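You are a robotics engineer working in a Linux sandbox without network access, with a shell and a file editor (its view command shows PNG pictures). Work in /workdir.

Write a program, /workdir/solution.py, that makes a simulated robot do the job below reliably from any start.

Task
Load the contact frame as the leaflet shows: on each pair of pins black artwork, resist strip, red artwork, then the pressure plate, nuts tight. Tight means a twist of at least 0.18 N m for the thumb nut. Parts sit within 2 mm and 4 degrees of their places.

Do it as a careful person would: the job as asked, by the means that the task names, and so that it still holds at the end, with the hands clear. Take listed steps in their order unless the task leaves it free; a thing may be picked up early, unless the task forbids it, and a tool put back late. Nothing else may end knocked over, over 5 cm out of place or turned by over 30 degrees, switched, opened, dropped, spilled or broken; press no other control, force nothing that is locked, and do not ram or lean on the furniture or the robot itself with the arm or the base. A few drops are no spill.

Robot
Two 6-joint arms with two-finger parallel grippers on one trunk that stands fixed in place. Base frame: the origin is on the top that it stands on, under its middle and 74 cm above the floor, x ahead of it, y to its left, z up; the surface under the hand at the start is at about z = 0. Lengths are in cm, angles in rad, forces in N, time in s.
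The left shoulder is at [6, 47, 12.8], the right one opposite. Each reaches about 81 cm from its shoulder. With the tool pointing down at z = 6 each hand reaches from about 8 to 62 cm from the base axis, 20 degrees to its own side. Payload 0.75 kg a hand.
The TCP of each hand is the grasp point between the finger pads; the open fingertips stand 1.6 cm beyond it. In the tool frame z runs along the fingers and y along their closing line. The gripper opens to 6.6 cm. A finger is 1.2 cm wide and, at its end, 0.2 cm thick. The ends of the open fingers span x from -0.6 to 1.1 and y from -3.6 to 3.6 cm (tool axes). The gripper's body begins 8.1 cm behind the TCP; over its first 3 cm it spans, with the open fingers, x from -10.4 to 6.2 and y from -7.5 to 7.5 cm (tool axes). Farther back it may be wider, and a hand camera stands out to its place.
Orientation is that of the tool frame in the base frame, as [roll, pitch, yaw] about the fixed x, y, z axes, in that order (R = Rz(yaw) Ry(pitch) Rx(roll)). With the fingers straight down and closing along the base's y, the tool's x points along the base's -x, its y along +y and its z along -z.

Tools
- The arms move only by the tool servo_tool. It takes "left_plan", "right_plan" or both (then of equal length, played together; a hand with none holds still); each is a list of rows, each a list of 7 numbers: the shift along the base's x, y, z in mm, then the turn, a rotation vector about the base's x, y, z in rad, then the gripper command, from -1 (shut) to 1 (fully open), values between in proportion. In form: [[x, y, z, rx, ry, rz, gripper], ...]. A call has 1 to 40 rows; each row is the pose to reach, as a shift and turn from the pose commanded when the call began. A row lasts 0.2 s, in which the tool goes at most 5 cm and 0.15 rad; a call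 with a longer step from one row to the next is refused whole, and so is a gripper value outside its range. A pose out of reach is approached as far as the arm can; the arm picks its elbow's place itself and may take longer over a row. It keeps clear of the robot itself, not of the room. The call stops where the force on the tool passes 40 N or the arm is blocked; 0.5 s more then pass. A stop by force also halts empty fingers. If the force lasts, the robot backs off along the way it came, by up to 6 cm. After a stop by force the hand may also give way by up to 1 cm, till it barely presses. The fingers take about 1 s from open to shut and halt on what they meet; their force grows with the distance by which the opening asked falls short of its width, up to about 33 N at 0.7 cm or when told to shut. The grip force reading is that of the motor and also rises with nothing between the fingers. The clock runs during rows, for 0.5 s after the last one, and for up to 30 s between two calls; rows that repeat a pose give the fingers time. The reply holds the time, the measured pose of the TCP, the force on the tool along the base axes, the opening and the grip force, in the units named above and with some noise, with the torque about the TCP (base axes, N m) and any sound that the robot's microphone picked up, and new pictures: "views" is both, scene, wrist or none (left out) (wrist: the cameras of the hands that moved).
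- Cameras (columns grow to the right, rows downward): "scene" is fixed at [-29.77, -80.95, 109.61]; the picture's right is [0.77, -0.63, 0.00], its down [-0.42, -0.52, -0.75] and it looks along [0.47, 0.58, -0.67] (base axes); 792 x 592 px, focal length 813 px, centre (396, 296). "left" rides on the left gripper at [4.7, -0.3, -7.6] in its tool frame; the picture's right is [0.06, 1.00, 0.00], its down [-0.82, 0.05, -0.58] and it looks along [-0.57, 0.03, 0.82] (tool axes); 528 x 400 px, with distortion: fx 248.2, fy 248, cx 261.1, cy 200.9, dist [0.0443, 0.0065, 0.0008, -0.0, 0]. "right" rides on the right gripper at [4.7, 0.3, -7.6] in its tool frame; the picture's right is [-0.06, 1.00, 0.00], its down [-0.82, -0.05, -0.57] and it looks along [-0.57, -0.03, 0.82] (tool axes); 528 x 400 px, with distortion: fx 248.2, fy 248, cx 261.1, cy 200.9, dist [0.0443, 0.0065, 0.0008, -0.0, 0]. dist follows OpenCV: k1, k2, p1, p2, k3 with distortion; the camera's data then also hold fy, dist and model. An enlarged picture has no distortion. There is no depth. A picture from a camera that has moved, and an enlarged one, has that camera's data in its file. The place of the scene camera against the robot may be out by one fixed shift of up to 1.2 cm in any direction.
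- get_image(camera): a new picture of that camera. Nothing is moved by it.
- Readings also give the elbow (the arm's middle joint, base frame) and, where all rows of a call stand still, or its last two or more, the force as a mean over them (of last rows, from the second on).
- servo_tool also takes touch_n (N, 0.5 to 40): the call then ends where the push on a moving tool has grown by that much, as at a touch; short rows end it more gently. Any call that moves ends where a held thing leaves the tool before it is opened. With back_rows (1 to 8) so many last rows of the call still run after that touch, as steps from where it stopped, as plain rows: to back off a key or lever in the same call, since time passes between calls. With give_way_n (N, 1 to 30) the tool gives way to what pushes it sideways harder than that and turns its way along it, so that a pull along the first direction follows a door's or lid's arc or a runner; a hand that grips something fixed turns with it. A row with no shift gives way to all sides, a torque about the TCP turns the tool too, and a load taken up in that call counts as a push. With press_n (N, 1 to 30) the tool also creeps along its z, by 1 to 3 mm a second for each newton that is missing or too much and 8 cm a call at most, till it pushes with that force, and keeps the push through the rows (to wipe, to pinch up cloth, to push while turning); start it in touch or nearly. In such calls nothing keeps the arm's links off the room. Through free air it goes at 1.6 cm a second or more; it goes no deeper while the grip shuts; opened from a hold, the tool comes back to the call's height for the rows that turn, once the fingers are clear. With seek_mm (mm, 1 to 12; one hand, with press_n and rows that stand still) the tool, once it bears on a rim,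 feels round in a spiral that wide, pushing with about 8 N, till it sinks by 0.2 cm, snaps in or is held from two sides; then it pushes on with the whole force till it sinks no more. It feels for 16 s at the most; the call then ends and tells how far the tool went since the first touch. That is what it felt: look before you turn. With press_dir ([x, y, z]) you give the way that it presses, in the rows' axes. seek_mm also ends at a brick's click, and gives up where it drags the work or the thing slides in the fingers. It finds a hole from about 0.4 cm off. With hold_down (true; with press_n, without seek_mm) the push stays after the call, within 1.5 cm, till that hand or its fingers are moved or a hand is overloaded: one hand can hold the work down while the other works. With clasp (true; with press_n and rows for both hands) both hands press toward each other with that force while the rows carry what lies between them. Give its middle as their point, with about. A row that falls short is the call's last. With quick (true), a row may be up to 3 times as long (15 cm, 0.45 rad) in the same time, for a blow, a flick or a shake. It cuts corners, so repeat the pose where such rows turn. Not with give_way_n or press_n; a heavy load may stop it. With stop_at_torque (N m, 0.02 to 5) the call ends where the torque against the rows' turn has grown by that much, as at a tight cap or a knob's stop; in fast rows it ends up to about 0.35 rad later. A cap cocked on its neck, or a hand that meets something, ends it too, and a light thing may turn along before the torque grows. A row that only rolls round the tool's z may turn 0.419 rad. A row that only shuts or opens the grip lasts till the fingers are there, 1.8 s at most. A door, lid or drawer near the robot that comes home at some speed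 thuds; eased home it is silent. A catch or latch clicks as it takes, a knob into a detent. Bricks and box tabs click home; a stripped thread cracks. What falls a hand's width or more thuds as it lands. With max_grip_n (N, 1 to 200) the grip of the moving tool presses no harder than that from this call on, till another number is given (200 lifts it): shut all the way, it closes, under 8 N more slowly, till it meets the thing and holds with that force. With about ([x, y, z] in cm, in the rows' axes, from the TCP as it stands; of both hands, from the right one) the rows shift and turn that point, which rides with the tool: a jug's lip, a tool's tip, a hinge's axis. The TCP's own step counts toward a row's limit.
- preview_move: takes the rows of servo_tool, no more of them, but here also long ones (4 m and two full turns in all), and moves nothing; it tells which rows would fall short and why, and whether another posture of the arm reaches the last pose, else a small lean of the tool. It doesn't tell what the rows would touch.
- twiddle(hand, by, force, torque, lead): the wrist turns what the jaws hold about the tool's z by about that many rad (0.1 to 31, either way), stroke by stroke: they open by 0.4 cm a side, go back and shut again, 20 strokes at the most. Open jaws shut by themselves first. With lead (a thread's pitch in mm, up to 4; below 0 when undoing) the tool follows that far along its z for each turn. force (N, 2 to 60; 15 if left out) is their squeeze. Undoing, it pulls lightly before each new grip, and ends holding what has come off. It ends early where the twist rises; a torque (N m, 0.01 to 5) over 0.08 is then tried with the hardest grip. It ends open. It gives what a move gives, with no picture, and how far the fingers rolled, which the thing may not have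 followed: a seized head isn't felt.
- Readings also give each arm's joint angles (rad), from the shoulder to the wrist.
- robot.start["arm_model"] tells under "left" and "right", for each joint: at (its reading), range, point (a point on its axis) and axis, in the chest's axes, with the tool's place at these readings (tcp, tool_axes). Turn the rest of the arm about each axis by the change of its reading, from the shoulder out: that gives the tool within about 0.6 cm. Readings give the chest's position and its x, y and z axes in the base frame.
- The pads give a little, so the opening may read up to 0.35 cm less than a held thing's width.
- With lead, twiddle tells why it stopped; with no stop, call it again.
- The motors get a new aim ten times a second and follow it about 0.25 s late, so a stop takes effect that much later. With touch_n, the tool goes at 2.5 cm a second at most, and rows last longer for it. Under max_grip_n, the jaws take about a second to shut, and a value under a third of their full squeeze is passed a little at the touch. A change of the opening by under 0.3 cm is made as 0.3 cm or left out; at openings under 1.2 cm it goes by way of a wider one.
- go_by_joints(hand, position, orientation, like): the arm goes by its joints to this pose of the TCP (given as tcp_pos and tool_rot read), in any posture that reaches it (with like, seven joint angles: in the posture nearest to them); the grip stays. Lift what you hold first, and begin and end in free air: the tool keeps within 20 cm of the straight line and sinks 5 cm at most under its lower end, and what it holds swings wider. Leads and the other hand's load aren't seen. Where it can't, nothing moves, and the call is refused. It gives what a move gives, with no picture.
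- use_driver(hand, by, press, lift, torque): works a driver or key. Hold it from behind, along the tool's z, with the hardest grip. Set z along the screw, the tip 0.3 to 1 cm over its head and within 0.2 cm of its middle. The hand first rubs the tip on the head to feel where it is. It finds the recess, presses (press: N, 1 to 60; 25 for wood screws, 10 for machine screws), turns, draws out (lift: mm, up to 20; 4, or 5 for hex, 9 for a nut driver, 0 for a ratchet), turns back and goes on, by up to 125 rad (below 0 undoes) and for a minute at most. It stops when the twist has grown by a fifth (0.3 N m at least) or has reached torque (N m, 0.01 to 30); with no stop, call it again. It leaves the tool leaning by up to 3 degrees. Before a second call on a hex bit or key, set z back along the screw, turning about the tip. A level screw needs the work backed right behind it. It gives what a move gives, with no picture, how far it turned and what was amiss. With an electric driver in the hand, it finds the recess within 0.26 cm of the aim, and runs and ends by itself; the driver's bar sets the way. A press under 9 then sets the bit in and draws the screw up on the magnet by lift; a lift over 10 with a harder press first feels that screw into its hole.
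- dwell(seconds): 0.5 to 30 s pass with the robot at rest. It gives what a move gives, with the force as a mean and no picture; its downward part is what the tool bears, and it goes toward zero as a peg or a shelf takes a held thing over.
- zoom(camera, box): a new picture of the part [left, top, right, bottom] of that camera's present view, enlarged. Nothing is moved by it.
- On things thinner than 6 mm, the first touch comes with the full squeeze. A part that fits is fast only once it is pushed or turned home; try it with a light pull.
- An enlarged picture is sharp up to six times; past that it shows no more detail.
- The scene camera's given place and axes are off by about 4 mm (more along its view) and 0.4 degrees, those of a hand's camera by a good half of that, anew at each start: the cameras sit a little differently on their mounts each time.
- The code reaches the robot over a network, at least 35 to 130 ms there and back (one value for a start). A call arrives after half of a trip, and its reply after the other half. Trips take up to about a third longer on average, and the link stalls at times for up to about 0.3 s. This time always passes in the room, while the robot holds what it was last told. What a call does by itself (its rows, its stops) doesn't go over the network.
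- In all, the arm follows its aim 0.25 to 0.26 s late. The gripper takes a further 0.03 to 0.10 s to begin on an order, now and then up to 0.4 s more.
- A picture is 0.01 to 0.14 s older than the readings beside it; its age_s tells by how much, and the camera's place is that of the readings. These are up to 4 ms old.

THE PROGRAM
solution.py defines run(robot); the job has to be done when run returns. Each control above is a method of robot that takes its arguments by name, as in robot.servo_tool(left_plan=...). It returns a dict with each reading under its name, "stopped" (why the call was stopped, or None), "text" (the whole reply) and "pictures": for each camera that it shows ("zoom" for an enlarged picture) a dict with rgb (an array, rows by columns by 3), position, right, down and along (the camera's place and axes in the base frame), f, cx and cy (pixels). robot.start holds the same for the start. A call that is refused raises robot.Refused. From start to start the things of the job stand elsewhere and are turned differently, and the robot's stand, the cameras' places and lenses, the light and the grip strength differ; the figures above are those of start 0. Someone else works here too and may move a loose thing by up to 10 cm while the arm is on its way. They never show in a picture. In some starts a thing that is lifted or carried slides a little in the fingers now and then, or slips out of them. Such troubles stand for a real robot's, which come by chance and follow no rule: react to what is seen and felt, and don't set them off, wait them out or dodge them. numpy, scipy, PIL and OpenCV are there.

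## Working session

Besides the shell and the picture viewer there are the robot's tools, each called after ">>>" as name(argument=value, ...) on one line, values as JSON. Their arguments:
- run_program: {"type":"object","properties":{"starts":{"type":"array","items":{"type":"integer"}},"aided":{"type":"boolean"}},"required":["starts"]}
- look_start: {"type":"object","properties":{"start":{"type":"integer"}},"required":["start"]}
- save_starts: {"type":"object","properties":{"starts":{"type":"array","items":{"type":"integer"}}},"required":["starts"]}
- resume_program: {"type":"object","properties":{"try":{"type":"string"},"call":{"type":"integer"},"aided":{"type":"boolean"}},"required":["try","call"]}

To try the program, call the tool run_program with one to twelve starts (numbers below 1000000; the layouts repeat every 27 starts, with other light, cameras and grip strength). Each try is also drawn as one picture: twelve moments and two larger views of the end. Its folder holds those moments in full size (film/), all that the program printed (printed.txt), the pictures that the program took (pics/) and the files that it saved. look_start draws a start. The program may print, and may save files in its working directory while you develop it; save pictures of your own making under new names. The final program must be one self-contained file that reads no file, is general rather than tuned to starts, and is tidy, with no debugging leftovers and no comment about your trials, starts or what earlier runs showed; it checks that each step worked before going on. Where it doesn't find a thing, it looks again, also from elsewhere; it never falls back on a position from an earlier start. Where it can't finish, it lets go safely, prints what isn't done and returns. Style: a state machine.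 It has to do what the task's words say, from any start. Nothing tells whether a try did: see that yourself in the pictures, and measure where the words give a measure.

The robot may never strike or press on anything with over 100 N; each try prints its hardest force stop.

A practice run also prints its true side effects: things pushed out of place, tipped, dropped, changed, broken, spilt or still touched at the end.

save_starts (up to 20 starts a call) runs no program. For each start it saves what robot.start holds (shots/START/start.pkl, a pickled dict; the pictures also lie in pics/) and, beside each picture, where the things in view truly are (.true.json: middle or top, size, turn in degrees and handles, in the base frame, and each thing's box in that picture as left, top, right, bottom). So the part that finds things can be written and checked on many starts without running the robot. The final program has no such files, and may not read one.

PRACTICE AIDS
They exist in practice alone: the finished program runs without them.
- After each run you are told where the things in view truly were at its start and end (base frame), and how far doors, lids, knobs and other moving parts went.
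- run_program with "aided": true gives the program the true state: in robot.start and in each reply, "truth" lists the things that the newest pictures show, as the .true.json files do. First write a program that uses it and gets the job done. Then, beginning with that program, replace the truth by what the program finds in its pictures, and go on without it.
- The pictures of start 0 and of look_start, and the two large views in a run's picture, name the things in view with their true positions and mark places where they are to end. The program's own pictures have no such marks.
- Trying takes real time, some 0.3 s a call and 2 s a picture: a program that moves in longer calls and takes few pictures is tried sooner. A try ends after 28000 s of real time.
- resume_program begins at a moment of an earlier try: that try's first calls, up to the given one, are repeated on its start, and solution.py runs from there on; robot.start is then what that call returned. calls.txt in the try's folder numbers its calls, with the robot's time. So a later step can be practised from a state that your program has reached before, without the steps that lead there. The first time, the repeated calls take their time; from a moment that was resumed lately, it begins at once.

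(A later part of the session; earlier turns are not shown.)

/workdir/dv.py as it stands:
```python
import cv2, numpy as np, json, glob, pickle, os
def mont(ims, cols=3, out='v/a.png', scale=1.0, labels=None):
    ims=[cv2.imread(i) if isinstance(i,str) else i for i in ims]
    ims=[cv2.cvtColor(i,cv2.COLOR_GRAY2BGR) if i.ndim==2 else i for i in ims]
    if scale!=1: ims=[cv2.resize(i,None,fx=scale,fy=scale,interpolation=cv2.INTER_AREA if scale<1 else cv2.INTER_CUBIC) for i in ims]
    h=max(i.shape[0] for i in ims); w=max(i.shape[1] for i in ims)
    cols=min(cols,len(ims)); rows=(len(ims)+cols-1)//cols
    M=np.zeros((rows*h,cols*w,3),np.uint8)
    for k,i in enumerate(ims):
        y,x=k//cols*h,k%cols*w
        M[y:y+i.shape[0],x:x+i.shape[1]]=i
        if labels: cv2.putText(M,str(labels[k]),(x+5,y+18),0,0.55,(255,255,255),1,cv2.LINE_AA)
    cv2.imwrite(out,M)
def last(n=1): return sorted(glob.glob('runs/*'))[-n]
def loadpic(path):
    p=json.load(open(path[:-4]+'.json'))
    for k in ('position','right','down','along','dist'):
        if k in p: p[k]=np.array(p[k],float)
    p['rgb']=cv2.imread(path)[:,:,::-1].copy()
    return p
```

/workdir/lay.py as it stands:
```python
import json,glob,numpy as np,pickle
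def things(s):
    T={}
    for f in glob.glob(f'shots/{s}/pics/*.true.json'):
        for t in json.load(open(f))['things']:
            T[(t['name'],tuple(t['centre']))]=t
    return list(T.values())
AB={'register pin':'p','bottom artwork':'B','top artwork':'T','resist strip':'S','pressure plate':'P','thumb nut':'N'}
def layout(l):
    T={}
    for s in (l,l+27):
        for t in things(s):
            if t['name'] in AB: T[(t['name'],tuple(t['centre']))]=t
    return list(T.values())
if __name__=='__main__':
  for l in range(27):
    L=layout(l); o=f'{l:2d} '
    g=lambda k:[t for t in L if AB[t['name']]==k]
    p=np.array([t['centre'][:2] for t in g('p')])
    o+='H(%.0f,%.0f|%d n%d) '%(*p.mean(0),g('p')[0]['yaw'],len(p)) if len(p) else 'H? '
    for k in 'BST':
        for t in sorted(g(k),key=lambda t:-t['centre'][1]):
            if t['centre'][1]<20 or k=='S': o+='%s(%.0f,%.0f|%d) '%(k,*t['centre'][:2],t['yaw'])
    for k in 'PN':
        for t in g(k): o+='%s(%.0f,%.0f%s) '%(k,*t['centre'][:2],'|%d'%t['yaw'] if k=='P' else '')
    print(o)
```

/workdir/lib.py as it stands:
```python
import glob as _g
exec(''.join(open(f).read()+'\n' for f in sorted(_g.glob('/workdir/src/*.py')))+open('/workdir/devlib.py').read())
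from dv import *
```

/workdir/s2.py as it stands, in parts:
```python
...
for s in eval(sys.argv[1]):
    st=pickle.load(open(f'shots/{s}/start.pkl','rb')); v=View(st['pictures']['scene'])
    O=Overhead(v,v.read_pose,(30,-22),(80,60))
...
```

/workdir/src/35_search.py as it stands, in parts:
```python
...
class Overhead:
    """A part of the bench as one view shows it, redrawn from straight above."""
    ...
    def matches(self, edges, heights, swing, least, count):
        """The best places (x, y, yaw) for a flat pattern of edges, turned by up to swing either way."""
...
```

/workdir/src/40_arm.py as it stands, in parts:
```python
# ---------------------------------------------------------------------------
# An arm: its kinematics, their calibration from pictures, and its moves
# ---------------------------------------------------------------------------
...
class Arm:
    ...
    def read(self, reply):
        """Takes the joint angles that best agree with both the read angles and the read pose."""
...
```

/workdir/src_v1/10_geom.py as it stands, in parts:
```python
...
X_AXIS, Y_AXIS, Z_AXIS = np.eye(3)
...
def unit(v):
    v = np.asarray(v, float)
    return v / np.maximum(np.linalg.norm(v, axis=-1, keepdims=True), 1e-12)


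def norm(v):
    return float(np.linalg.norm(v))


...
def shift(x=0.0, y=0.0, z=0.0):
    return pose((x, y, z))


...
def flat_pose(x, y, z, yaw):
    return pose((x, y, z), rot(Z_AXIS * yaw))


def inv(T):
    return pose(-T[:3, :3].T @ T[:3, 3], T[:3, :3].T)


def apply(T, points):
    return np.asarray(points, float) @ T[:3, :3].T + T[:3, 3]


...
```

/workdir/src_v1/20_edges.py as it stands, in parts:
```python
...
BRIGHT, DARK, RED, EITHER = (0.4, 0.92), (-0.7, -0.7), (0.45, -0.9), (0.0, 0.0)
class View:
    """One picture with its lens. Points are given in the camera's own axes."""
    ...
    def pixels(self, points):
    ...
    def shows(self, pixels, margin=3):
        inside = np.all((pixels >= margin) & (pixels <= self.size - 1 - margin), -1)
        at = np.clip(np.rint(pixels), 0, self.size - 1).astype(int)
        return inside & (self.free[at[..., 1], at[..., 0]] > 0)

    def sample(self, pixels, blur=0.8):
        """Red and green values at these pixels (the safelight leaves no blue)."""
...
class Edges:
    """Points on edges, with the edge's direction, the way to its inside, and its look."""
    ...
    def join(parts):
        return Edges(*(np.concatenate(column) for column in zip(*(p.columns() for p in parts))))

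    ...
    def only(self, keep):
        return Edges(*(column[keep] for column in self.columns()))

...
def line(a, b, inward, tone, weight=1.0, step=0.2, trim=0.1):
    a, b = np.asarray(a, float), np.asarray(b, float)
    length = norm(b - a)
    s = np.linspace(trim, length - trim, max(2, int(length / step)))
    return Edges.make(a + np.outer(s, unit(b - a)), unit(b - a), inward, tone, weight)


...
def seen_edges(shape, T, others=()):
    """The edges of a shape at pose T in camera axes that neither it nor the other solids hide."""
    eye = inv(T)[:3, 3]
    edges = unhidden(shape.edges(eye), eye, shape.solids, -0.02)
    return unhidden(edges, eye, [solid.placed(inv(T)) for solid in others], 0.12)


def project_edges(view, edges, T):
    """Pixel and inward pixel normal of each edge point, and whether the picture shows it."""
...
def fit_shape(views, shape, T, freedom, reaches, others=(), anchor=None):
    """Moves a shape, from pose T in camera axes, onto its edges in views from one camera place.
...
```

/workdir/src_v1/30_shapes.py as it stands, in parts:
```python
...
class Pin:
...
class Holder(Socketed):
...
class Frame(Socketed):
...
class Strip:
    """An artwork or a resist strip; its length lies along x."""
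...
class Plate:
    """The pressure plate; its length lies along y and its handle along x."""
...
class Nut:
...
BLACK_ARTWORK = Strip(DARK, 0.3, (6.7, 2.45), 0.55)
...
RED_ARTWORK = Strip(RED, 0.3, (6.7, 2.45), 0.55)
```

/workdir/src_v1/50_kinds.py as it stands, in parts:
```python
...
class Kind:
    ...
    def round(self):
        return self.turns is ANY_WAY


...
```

View /workdir/v/a.png

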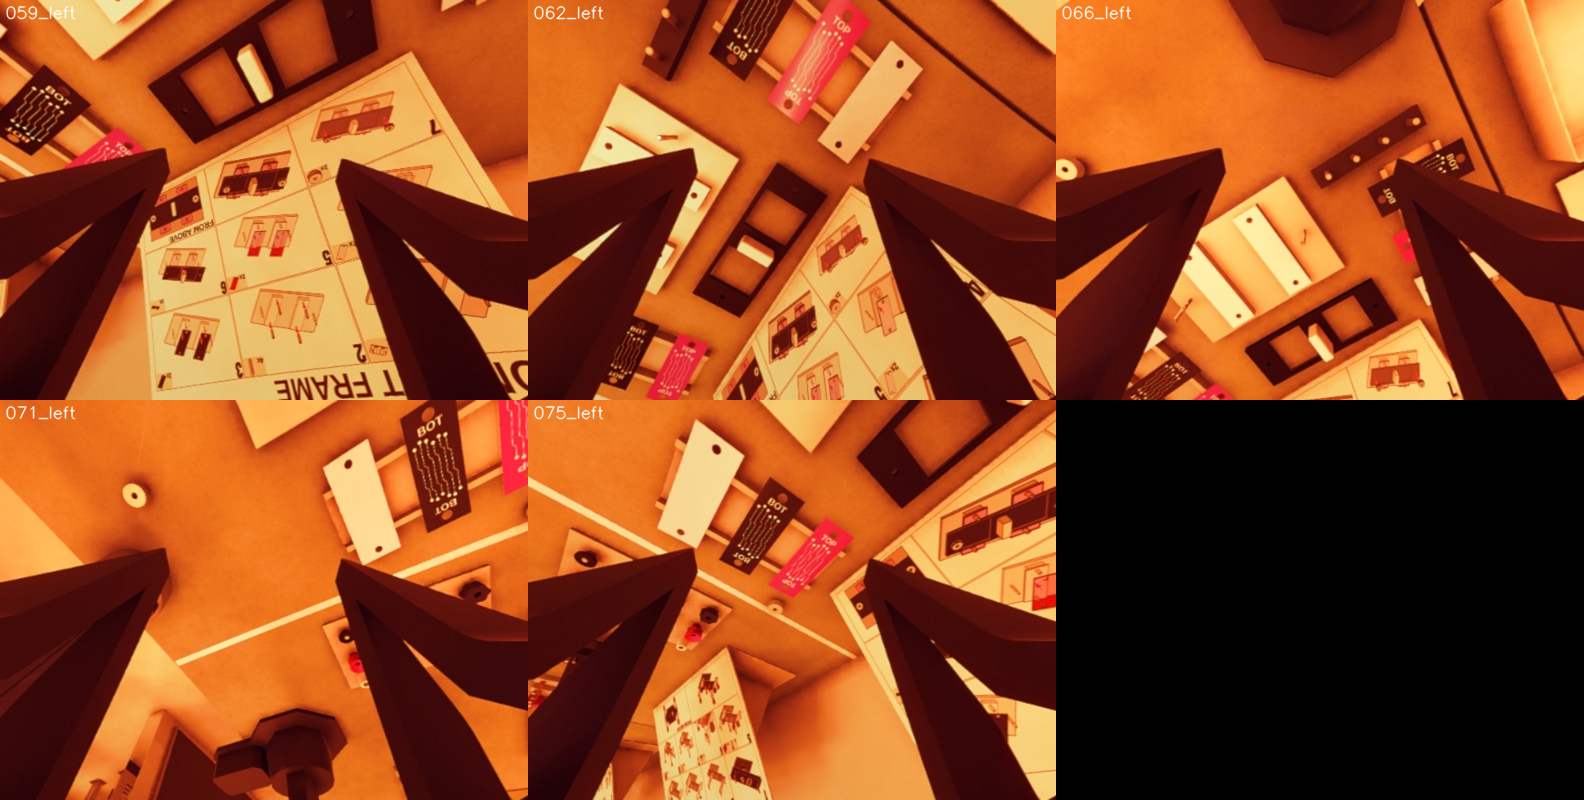

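```bash
cd /workdir; cat > s3.py <<'E'
from lib import *
import time,sys
from lay import layout,AB
top=np.array([0,0,1000.])
def flat(e): return e.only(np.abs(e.along[:,2])<.1)
class Leaflet:
    solids=[]
    def edges(s,eye):
        low,high=np.array([[0,0,.3],[14.85,0,26.0]]); h=21*Y_AXIS; up=unit(high-low)
        return Edges.join([line(low-h,low+h,up,BRIGHT,step=.5)]+[line(low+k*h,(low+high)/2+k*h,-k*Y_AXIS,BRIGHT,step=.3) for k in(-1,1)])
H=np.pi/2
K={'F':(Frame(),(1.135,2.4),H,0),'H':(Holder(),(0,1.4),H,0),'B':(BLACK_ARTWORK,(1.0,),H,1.4),'T':(RED_ARTWORK,(1.0,),H,1.4),'S':(Strip(BRIGHT,.2,(6.75,2.5),.45),(1.0,),H,1.4),'P':(Plate(),(0,.8),H,0),'N':(Nut(),(1.6,),0,0),'L':(Leaflet(),(.3,),.3,0)}
def colour(v,T,pts):
    px=v.pixels(apply(T,pts)); ok=v.shows(px)
    return np.median(v.sample(px[None])[0][ok],0) if ok.any() else np.zeros(2)
def test(s,v,C,off,tag):
    L=layout(s%27)
    tr={k:[t['centre'][:2] for t in L if AB[t['name']]==k] for k in 'BTSPNp'}; tr['F']=[(31,19)]; tr['H']=[np.mean(tr['p'],0)]; tr['L']=[(55,19)]
    O=Overhead(v,C,(0,-22),(66,56)); pts=apply(inv(C),np.insert(O.grid,2,0,axis=2)); table=colour(v,inv(C),np.insert(O.grid[::8,::8],2,0,axis=2).reshape(-1,3))
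    for k,(sh,hs,per,z) in K.items():
        for x,y,yaw,sc in O.matches(flat(sh.edges(top)),hs,per,.55,4):
            z0=.7 if z else 0
            r=fit_shape([v],sh,inv(C)@flat_pose(x,y,z0,yaw),[1,3 if k=='L' else 1,.7 if z else .01,.005,.005,.1 if per else .001],[2,1,.6,.3] if k=='L' else [.6,.4,.25]); T=C@r.T
            good=min(norm(T[:2,3]-off-t) for t in tr[k])<(12 if k=='L' else 2.5)
            e=flat(sh.edges(top)); e2=seen_edges(sh,r.T); vis=project_edges(v,e2,r.T)[2].mean()
            inner=colour(v,r.T,e.at+.45*e.inward)/table
            R.append((k,good,sc,r.support,vis,*inner,T[2,3],tag,s,*T[:2,3]))
R=[]
for s in (5,20,22):
    W,rec=pickle.load(open(f'runs/039_start{s}/survey.pkl','rb'))
    for a,C,d in rec[1:]:
        v=View.__new__(View); v.__dict__.update(d,smoothed={}); test(s,v,C,W[:2,3]-(31,19),'h')
for s in range(0,40,1):
    st=pickle.load(open(f'shots/{s}/start.pkl','rb')); v=View(st['pictures']['scene']); test(s,v,v.read_pose,np.zeros(2),'s')
pickle.dump(R,open('v/R.pkl','wb'))
E
time python3 s3.py; cat > s4.py <<'E'
import pickle,numpy as np
np.set_printoptions(suppress=True,precision=2,linewidth=200)
R=pickle.load(open('v/R.pkl','rb'))
for k in 'FHBTSPNL':
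    for tag in 'hs':
        for good in (1,0):
            A=np.array([r[2:8] for r in R if r[0]==k and r[8]==tag and r[1]==good and r[3]>.6 and r[4]>.7])
            if len(A): print(k,tag,good,len(A),' '.join('%s %.2f/%.2f/%.2f'%(n,*np.percentile(A[:,i],(0,50,100))) for i,n in enumerate(('sc','sup','vis','R','G','z')) if n!='vis'))
E
python3 s4.py
```

```text
F h 1 3 sc 0.81/0.82/0.85 sup 0.91/0.93/0.93 R 1.12/1.19/1.19 G 2.25/2.48/2.49 z -0.00/-0.00/0.00
F s 1 39 sc 0.61/0.90/0.93 sup 0.60/0.96/0.99 R 1.03/1.18/1.28 G 1.60/2.02/2.53 z -0.01/-0.00/0.00
H h 1 6 sc 0.72/0.82/0.90 sup 0.75/0.83/0.98 R 0.46/0.54/0.69 G 0.21/0.29/0.46 z 0.00/0.00/0.00
H h 0 14 sc 0.65/0.68/0.76 sup 0.61/0.63/0.72 R 0.40/0.66/0.94 G 0.20/0.51/0.87 z -0.00/0.00/0.00
H s 1 56 sc 0.74/0.87/0.93 sup 0.62/0.97/1.00 R 0.32/0.37/0.76 G 0.09/0.13/0.64 z -0.00/-0.00/0.00
H s 0 16 sc 0.73/0.80/0.88 sup 0.73/0.87/0.99 R 0.32/0.38/0.85 G 0.09/0.14/0.80 z -0.00/-0.00/0.00
B h 1 11 sc 0.55/0.75/0.88 sup 0.61/0.96/0.97 R 0.38/0.45/0.70 G 0.14/0.20/0.52 z 0.34/0.80/1.16
B h 0 3 sc 0.55/0.57/0.60 sup 0.68/0.72/0.74 R 0.42/0.47/0.83 G 0.17/0.30/0.68 z 0.20/0.52/1.62
B s 1 81 sc 0.56/0.79/0.88 sup 0.69/0.95/1.00 R 0.35/0.45/0.59 G 0.09/0.19/0.49 z -1.29/-0.06/1.70
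B s 0 36 sc 0.55/0.58/0.66 sup 0.60/0.67/0.79 R 0.46/0.67/1.12 G 0.29/0.44/1.14 z -1.74/0.19/1.94
T h 1 8 sc 0.59/0.73/0.83 sup 0.66/0.89/0.92 R 1.06/1.10/1.15 G 0.28/0.36/0.71 z 0.89/1.08/1.53
T h 0 4 sc 0.56/0.58/0.61 sup 0.64/0.71/0.78 R 0.43/0.45/1.12 G 0.18/0.19/0.53 z 0.35/0.94/0.98
T s 1 76 sc 0.57/0.69/0.82 sup 0.68/0.86/0.93 R 0.99/1.13/1.32 G 0.24/0.38/0.59 z -1.24/0.41/2.03
T s 0 26 sc 0.55/0.62/0.68 sup 0.62/0.78/0.87 R 0.42/0.46/1.22 G 0.15/0.18/1.06 z -0.71/-0.07/1.21
S h 1 9 sc 0.60/0.88/0.92 sup 0.61/1.00/1.00 R 1.07/1.15/1.18 G 1.68/2.00/2.32 z 1.42/1.48/1.62
S h 0 11 sc 0.55/0.64/0.67 sup 0.61/0.67/0.70 R 1.08/1.16/1.20 G 1.53/1.90/2.58 z -5.77/1.14/1.28
S s 1 73 sc 0.56/0.89/0.94 sup 0.64/1.00/1.00 R 1.03/1.18/1.29 G 1.66/2.10/2.71 z -0.02/1.23/2.33
S s 0 16 sc 0.55/0.64/0.88 sup 0.61/0.68/0.99 R 1.05/1.16/1.27 G 1.51/1.96/2.57 z 0.85/1.61/2.00
P h 1 14 sc 0.56/0.82/0.89 sup 0.60/0.98/0.98 R 0.28/0.38/0.50 G 0.08/0.14/0.31 z -0.00/-0.00/0.00
P h 0 6 sc 0.57/0.59/0.68 sup 0.60/0.66/0.69 R 0.60/0.76/0.85 G 0.42/0.56/0.63 z -0.00/-0.00/0.00
P s 1 51 sc 0.58/0.81/0.92 sup 0.60/0.96/0.99 R 0.29/0.37/0.64 G 0.06/0.13/0.45 z -0.01/-0.00/0.00
P s 0 29 sc 0.55/0.63/0.88 sup 0.61/0.64/0.97 R 0.35/0.74/0.89 G 0.11/0.55/0.65 z -0.00/-0.00/-0.00
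N h 1 7 sc 0.74/0.93/0.93 sup 0.79/1.00/1.00 R 1.06/1.10/1.15 G 1.55/1.84/2.35 z -0.00/-0.00/0.00
N h 0 26 sc 0.56/0.61/0.71 sup 0.60/0.70/0.86 R 0.33/0.95/1.11 G 0.11/0.63/1.50 z -0.00/-0.00/0.00
N s 1 78 sc 0.80/0.90/0.92 sup 0.95/0.99/1.00 R 1.04/1.18/1.37 G 1.47/1.87/2.41 z -0.00/-0.00/-0.00
N s 0 61 sc 0.56/0.61/0.88 sup 0.62/0.78/0.99 R 0.37/0.56/1.26 G 0.15/0.52/2.27 z -0.00/0.00/0.00
L h 1 9 sc 0.82/0.85/0.88 sup 0.68/0.81/1.00 R 1.18/1.18/1.20 G 1.67/1.75/1.80 z -0.01/-0.00/0.01
L s 1 105 sc 0.57/0.90/0.95 sup 0.63/1.00/1.00 R 1.02/1.18/1.39 G 1.57/1.80/2.25 z -0.01/-0.00/0.00
real	3m6.889s
user	2m51.849s
sys	0m7.477s
```

```bash
cd /workdir; cat > s5.py <<'E'
exec(open('s3.py').read().split('def test')[0])
def test(s,v,C,tag):
    O=Overhead(v,C,(0,10),(40,58)); sh=Holder()
    for x,y,yaw,sc in O.matches(flat(sh.edges(top)),(0,1.4),H,.7,2):
        r=fit_shape([v],sh,inv(C)@flat_pose(x,y,0,yaw),[1,1,.01,.005,.005,.1],[.6,.4,.25])
        if r.support<.75: continue
        f=lambda x:fit_shape([v],Pin(1.0),r.T@shift(x,0,.4),[.15,.15,.01,.005,.005,.001],[.3,.2])
        print(s,tag,'%.2f %.2f'%(sc,r.support),(C@r.T)[:2,3],np.array([f(x).support for x in(-6,-2,2,6)]),np.array([f(x).support for x in(-4,0,4)]))
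for s in (5,20,22):
    W,rec=pickle.load(open(f'runs/039_start{s}/survey.pkl','rb'))
    for a,C,d in rec[1:]:
        v=View.__new__(View); v.__dict__.update(d,smoothed={}); test(s,v,C,a)
for s in range(0,8):
    st=pickle.load(open(f'shots/{s}/start.pkl','rb')); v=View(st['pictures']['scene']); test(s,v,v.read_pose,'s')
E
python3 s5.py
```

```text
5 120 0.85 0.87 [10.85 29.34] [0.89 0.84 0.83 0.78] [0.47 0.13 0.08]
20 120 0.90 0.98 [24.98 41.65] [0.93 0.96 1.   1.  ] [0.04 0.03 0.03]
20 120 0.79 0.82 [24.99 43.67] [0.03 0.02 0.04 0.22] [1.   0.96 0.93]
22 120 0.84 0.82 [15.48 33.85] [0.75 0.75 0.98 1.  ] [0.18 0.13 0.09]
0 s 0.86 0.99 [18.53 35.83] [0.99 0.97 0.99 0.88] [0.42 0.59 0.63]
1 s 0.91 0.98 [20.98 44.11] [0.98 0.98 0.99 0.82] [0.53 0.62 0.56]
1 s 0.84 0.92 [20.6  42.52] [0.69 0.63 0.64 0.67] [0.91 0.95 0.94]
2 s 0.93 0.99 [15.77 33.81] [0.99 0.99 0.98 0.96] [0.82 0.83 0.87]
2 s 0.79 0.89 [15.35 32.28] [0.56 0.76 0.78 0.78] [0.95 0.94 0.93]
3 s 0.87 0.98 [19.31 29.76] [0.96 0.87 0.86 0.8 ] [0.4  0.37 0.53]
4 s 0.81 0.89 [22.03 43.4 ] [0.91 0.99 0.99 0.99] [0.7  0.59 0.56]
5 s 0.88 0.99 [10.99 29.11] [1. 1. 1. 1.] [0.05 0.03 0.09]
5 s 0.74 0.82 [12.22 31.21] [0.04 0.08 0.06 0.4 ] [1. 1. 1.]
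6 s 0.80 0.99 [16.62 31.28] [0.94 0.98 0.99 0.99] [0.45 0.45 0.44]
7 s 0.87 0.97 [24.32 44.38] [0.98 0.99 0.98 0.97] [0.72 0.6  0.69]
7 s 0.80 0.85 [24.21 42.57] [0.61 0.74 0.69 0.71] [0.98 0.94 0.97]
```

```bash
cd /workdir; ls runs/038_start18 runs/038_start18/film; python3 - <<'E'
import pickle,numpy as np
R=pickle.load(open('v/R.pkl','rb'))
col={'B':lambda R,G:R<.75,'H':lambda R,G:R<.75,'P':lambda R,G:R<.75,'T':lambda R,G:R>.8 and G<1,'S':lambda R,G:G>1.2,'N':lambda R,G:G>1.2,'F':lambda R,G:G>1.2}
for r in R:
    if r[0] in col and not r[1] and r[3]>.75 and r[2]>.58 and col[r[0]](r[5],r[6]): print(r[0],r[8],r[9],np.round(r[2:8],2),np.round(r[10:],0))
st=pickle.load(open('shots/0/start.pkl','rb')); print(st['arm_model']['left']['range'])
E
```

```text
runs/038_start18:
calls.txt
d001_Nut.jpg
d002_Nut.jpg
d003_Nut.jpg
d004_Frame.jpg
d005_Nut.jpg
d006_Frame.jpg
d007_Nut.jpg
d008_Nut.jpg
d009_Nut.jpg
d010_Nut.jpg
d011_Nut.jpg
d012_Nut.jpg
d013_Nut.jpg
d014_Nut.jpg
d015_Nut.jpg
d016_Nut.jpg
d017_Nut.jpg
film
film.png
pics
printed.txt
solution.py

runs/038_start18/film:
00_365s.png
01_409s.png
02_455s.png
03_482s.png
04_536s.png
05_596s.png
06_666s.png
07_740s.png
08_821s.png
09_821s.png
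10_826s.png
11_828s.png
B h 5 [0.6  0.82 0.68 0.5  0.27 0.61] [34. -7.]
B h 5 [0.6  0.82 0.67 0.42 0.17 2.33] [57. -5.]
H h 20 [0.65 0.88 0.64 0.58 0.32 0.  ] [62. 18.]
B h 22 [0.66 0.81 0.62 0.4  0.16 3.42] [58. 10.]
H s 0 [ 0.86  0.99  1.    0.36  0.14 -0.  ] [19. 36.]
H s 3 [ 0.76  0.85  1.    0.38  0.16 -0.  ] [19. 28.]
H s 5 [0.73 0.83 1.   0.59 0.34 0.  ] [10. 27.]
H s 8 [ 0.82  0.85  1.    0.42  0.17 -0.  ] [14. 32.]
H s 9 [ 0.85  0.92  1.    0.36  0.12 -0.  ] [22. 43.]
H s 12 [ 0.76  0.86  1.    0.39  0.14 -0.  ] [20. 40.]
B s 16 [0.6  0.79 1.   0.47 0.37 0.2 ] [34. 49.]
H s 17 [ 0.8   0.89  1.    0.56  0.31 -0.  ] [10. 15.]
N s 17 [ 0.88  0.99  1.    1.25  2.01 -0.  ] [ 25. -13.]
N s 17 [ 0.86  0.98  1.    1.26  2.27 -0.  ] [ 19. -10.]
H s 19 [ 0.78  0.83  1.    0.37  0.13 -0.  ] [21. 42.]
H s 20 [ 0.84  0.89  1.    0.36  0.15 -0.  ] [25. 39.]
H s 26 [ 0.79  0.79  1.    0.39  0.15 -0.  ] [15. 33.]
H s 27 [ 0.77  0.87  1.    0.37  0.13 -0.  ] [19. 35.]
H s 34 [ 0.8   0.81  1.    0.39  0.12 -0.  ] [23. 48.]
H s 37 [ 0.81  0.87  1.    0.33  0.09 -0.  ] [16. 31.]
P s 37 [ 0.82  0.97  1.    0.37  0.11 -0.  ] [46. 17.]
P s 37 [ 0.6   0.79  1.    0.38  0.13 -0.  ] [45. 17.]
H s 38 [ 0.83  0.93  1.    0.37  0.14 -0.  ] [19. 37.]
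H s 39 [ 0.88  0.97  1.    0.32  0.1  -0.  ] [18. 41.]
S s 39 [0.88 0.99 1.   1.21 1.99 1.07] [46. 41.]
P s 39 [ 0.88  0.97  1.    0.38  0.15 -0.  ] [46. 20.]
[[-3.05433, 3.05433], [-1.81514, 1.22173], [0.0, 0.0], [0.03491, 3.10669], [-3.05433, 3.05433], [-1.8326, 2.19911], [-3.05433, 3.05433]]
```

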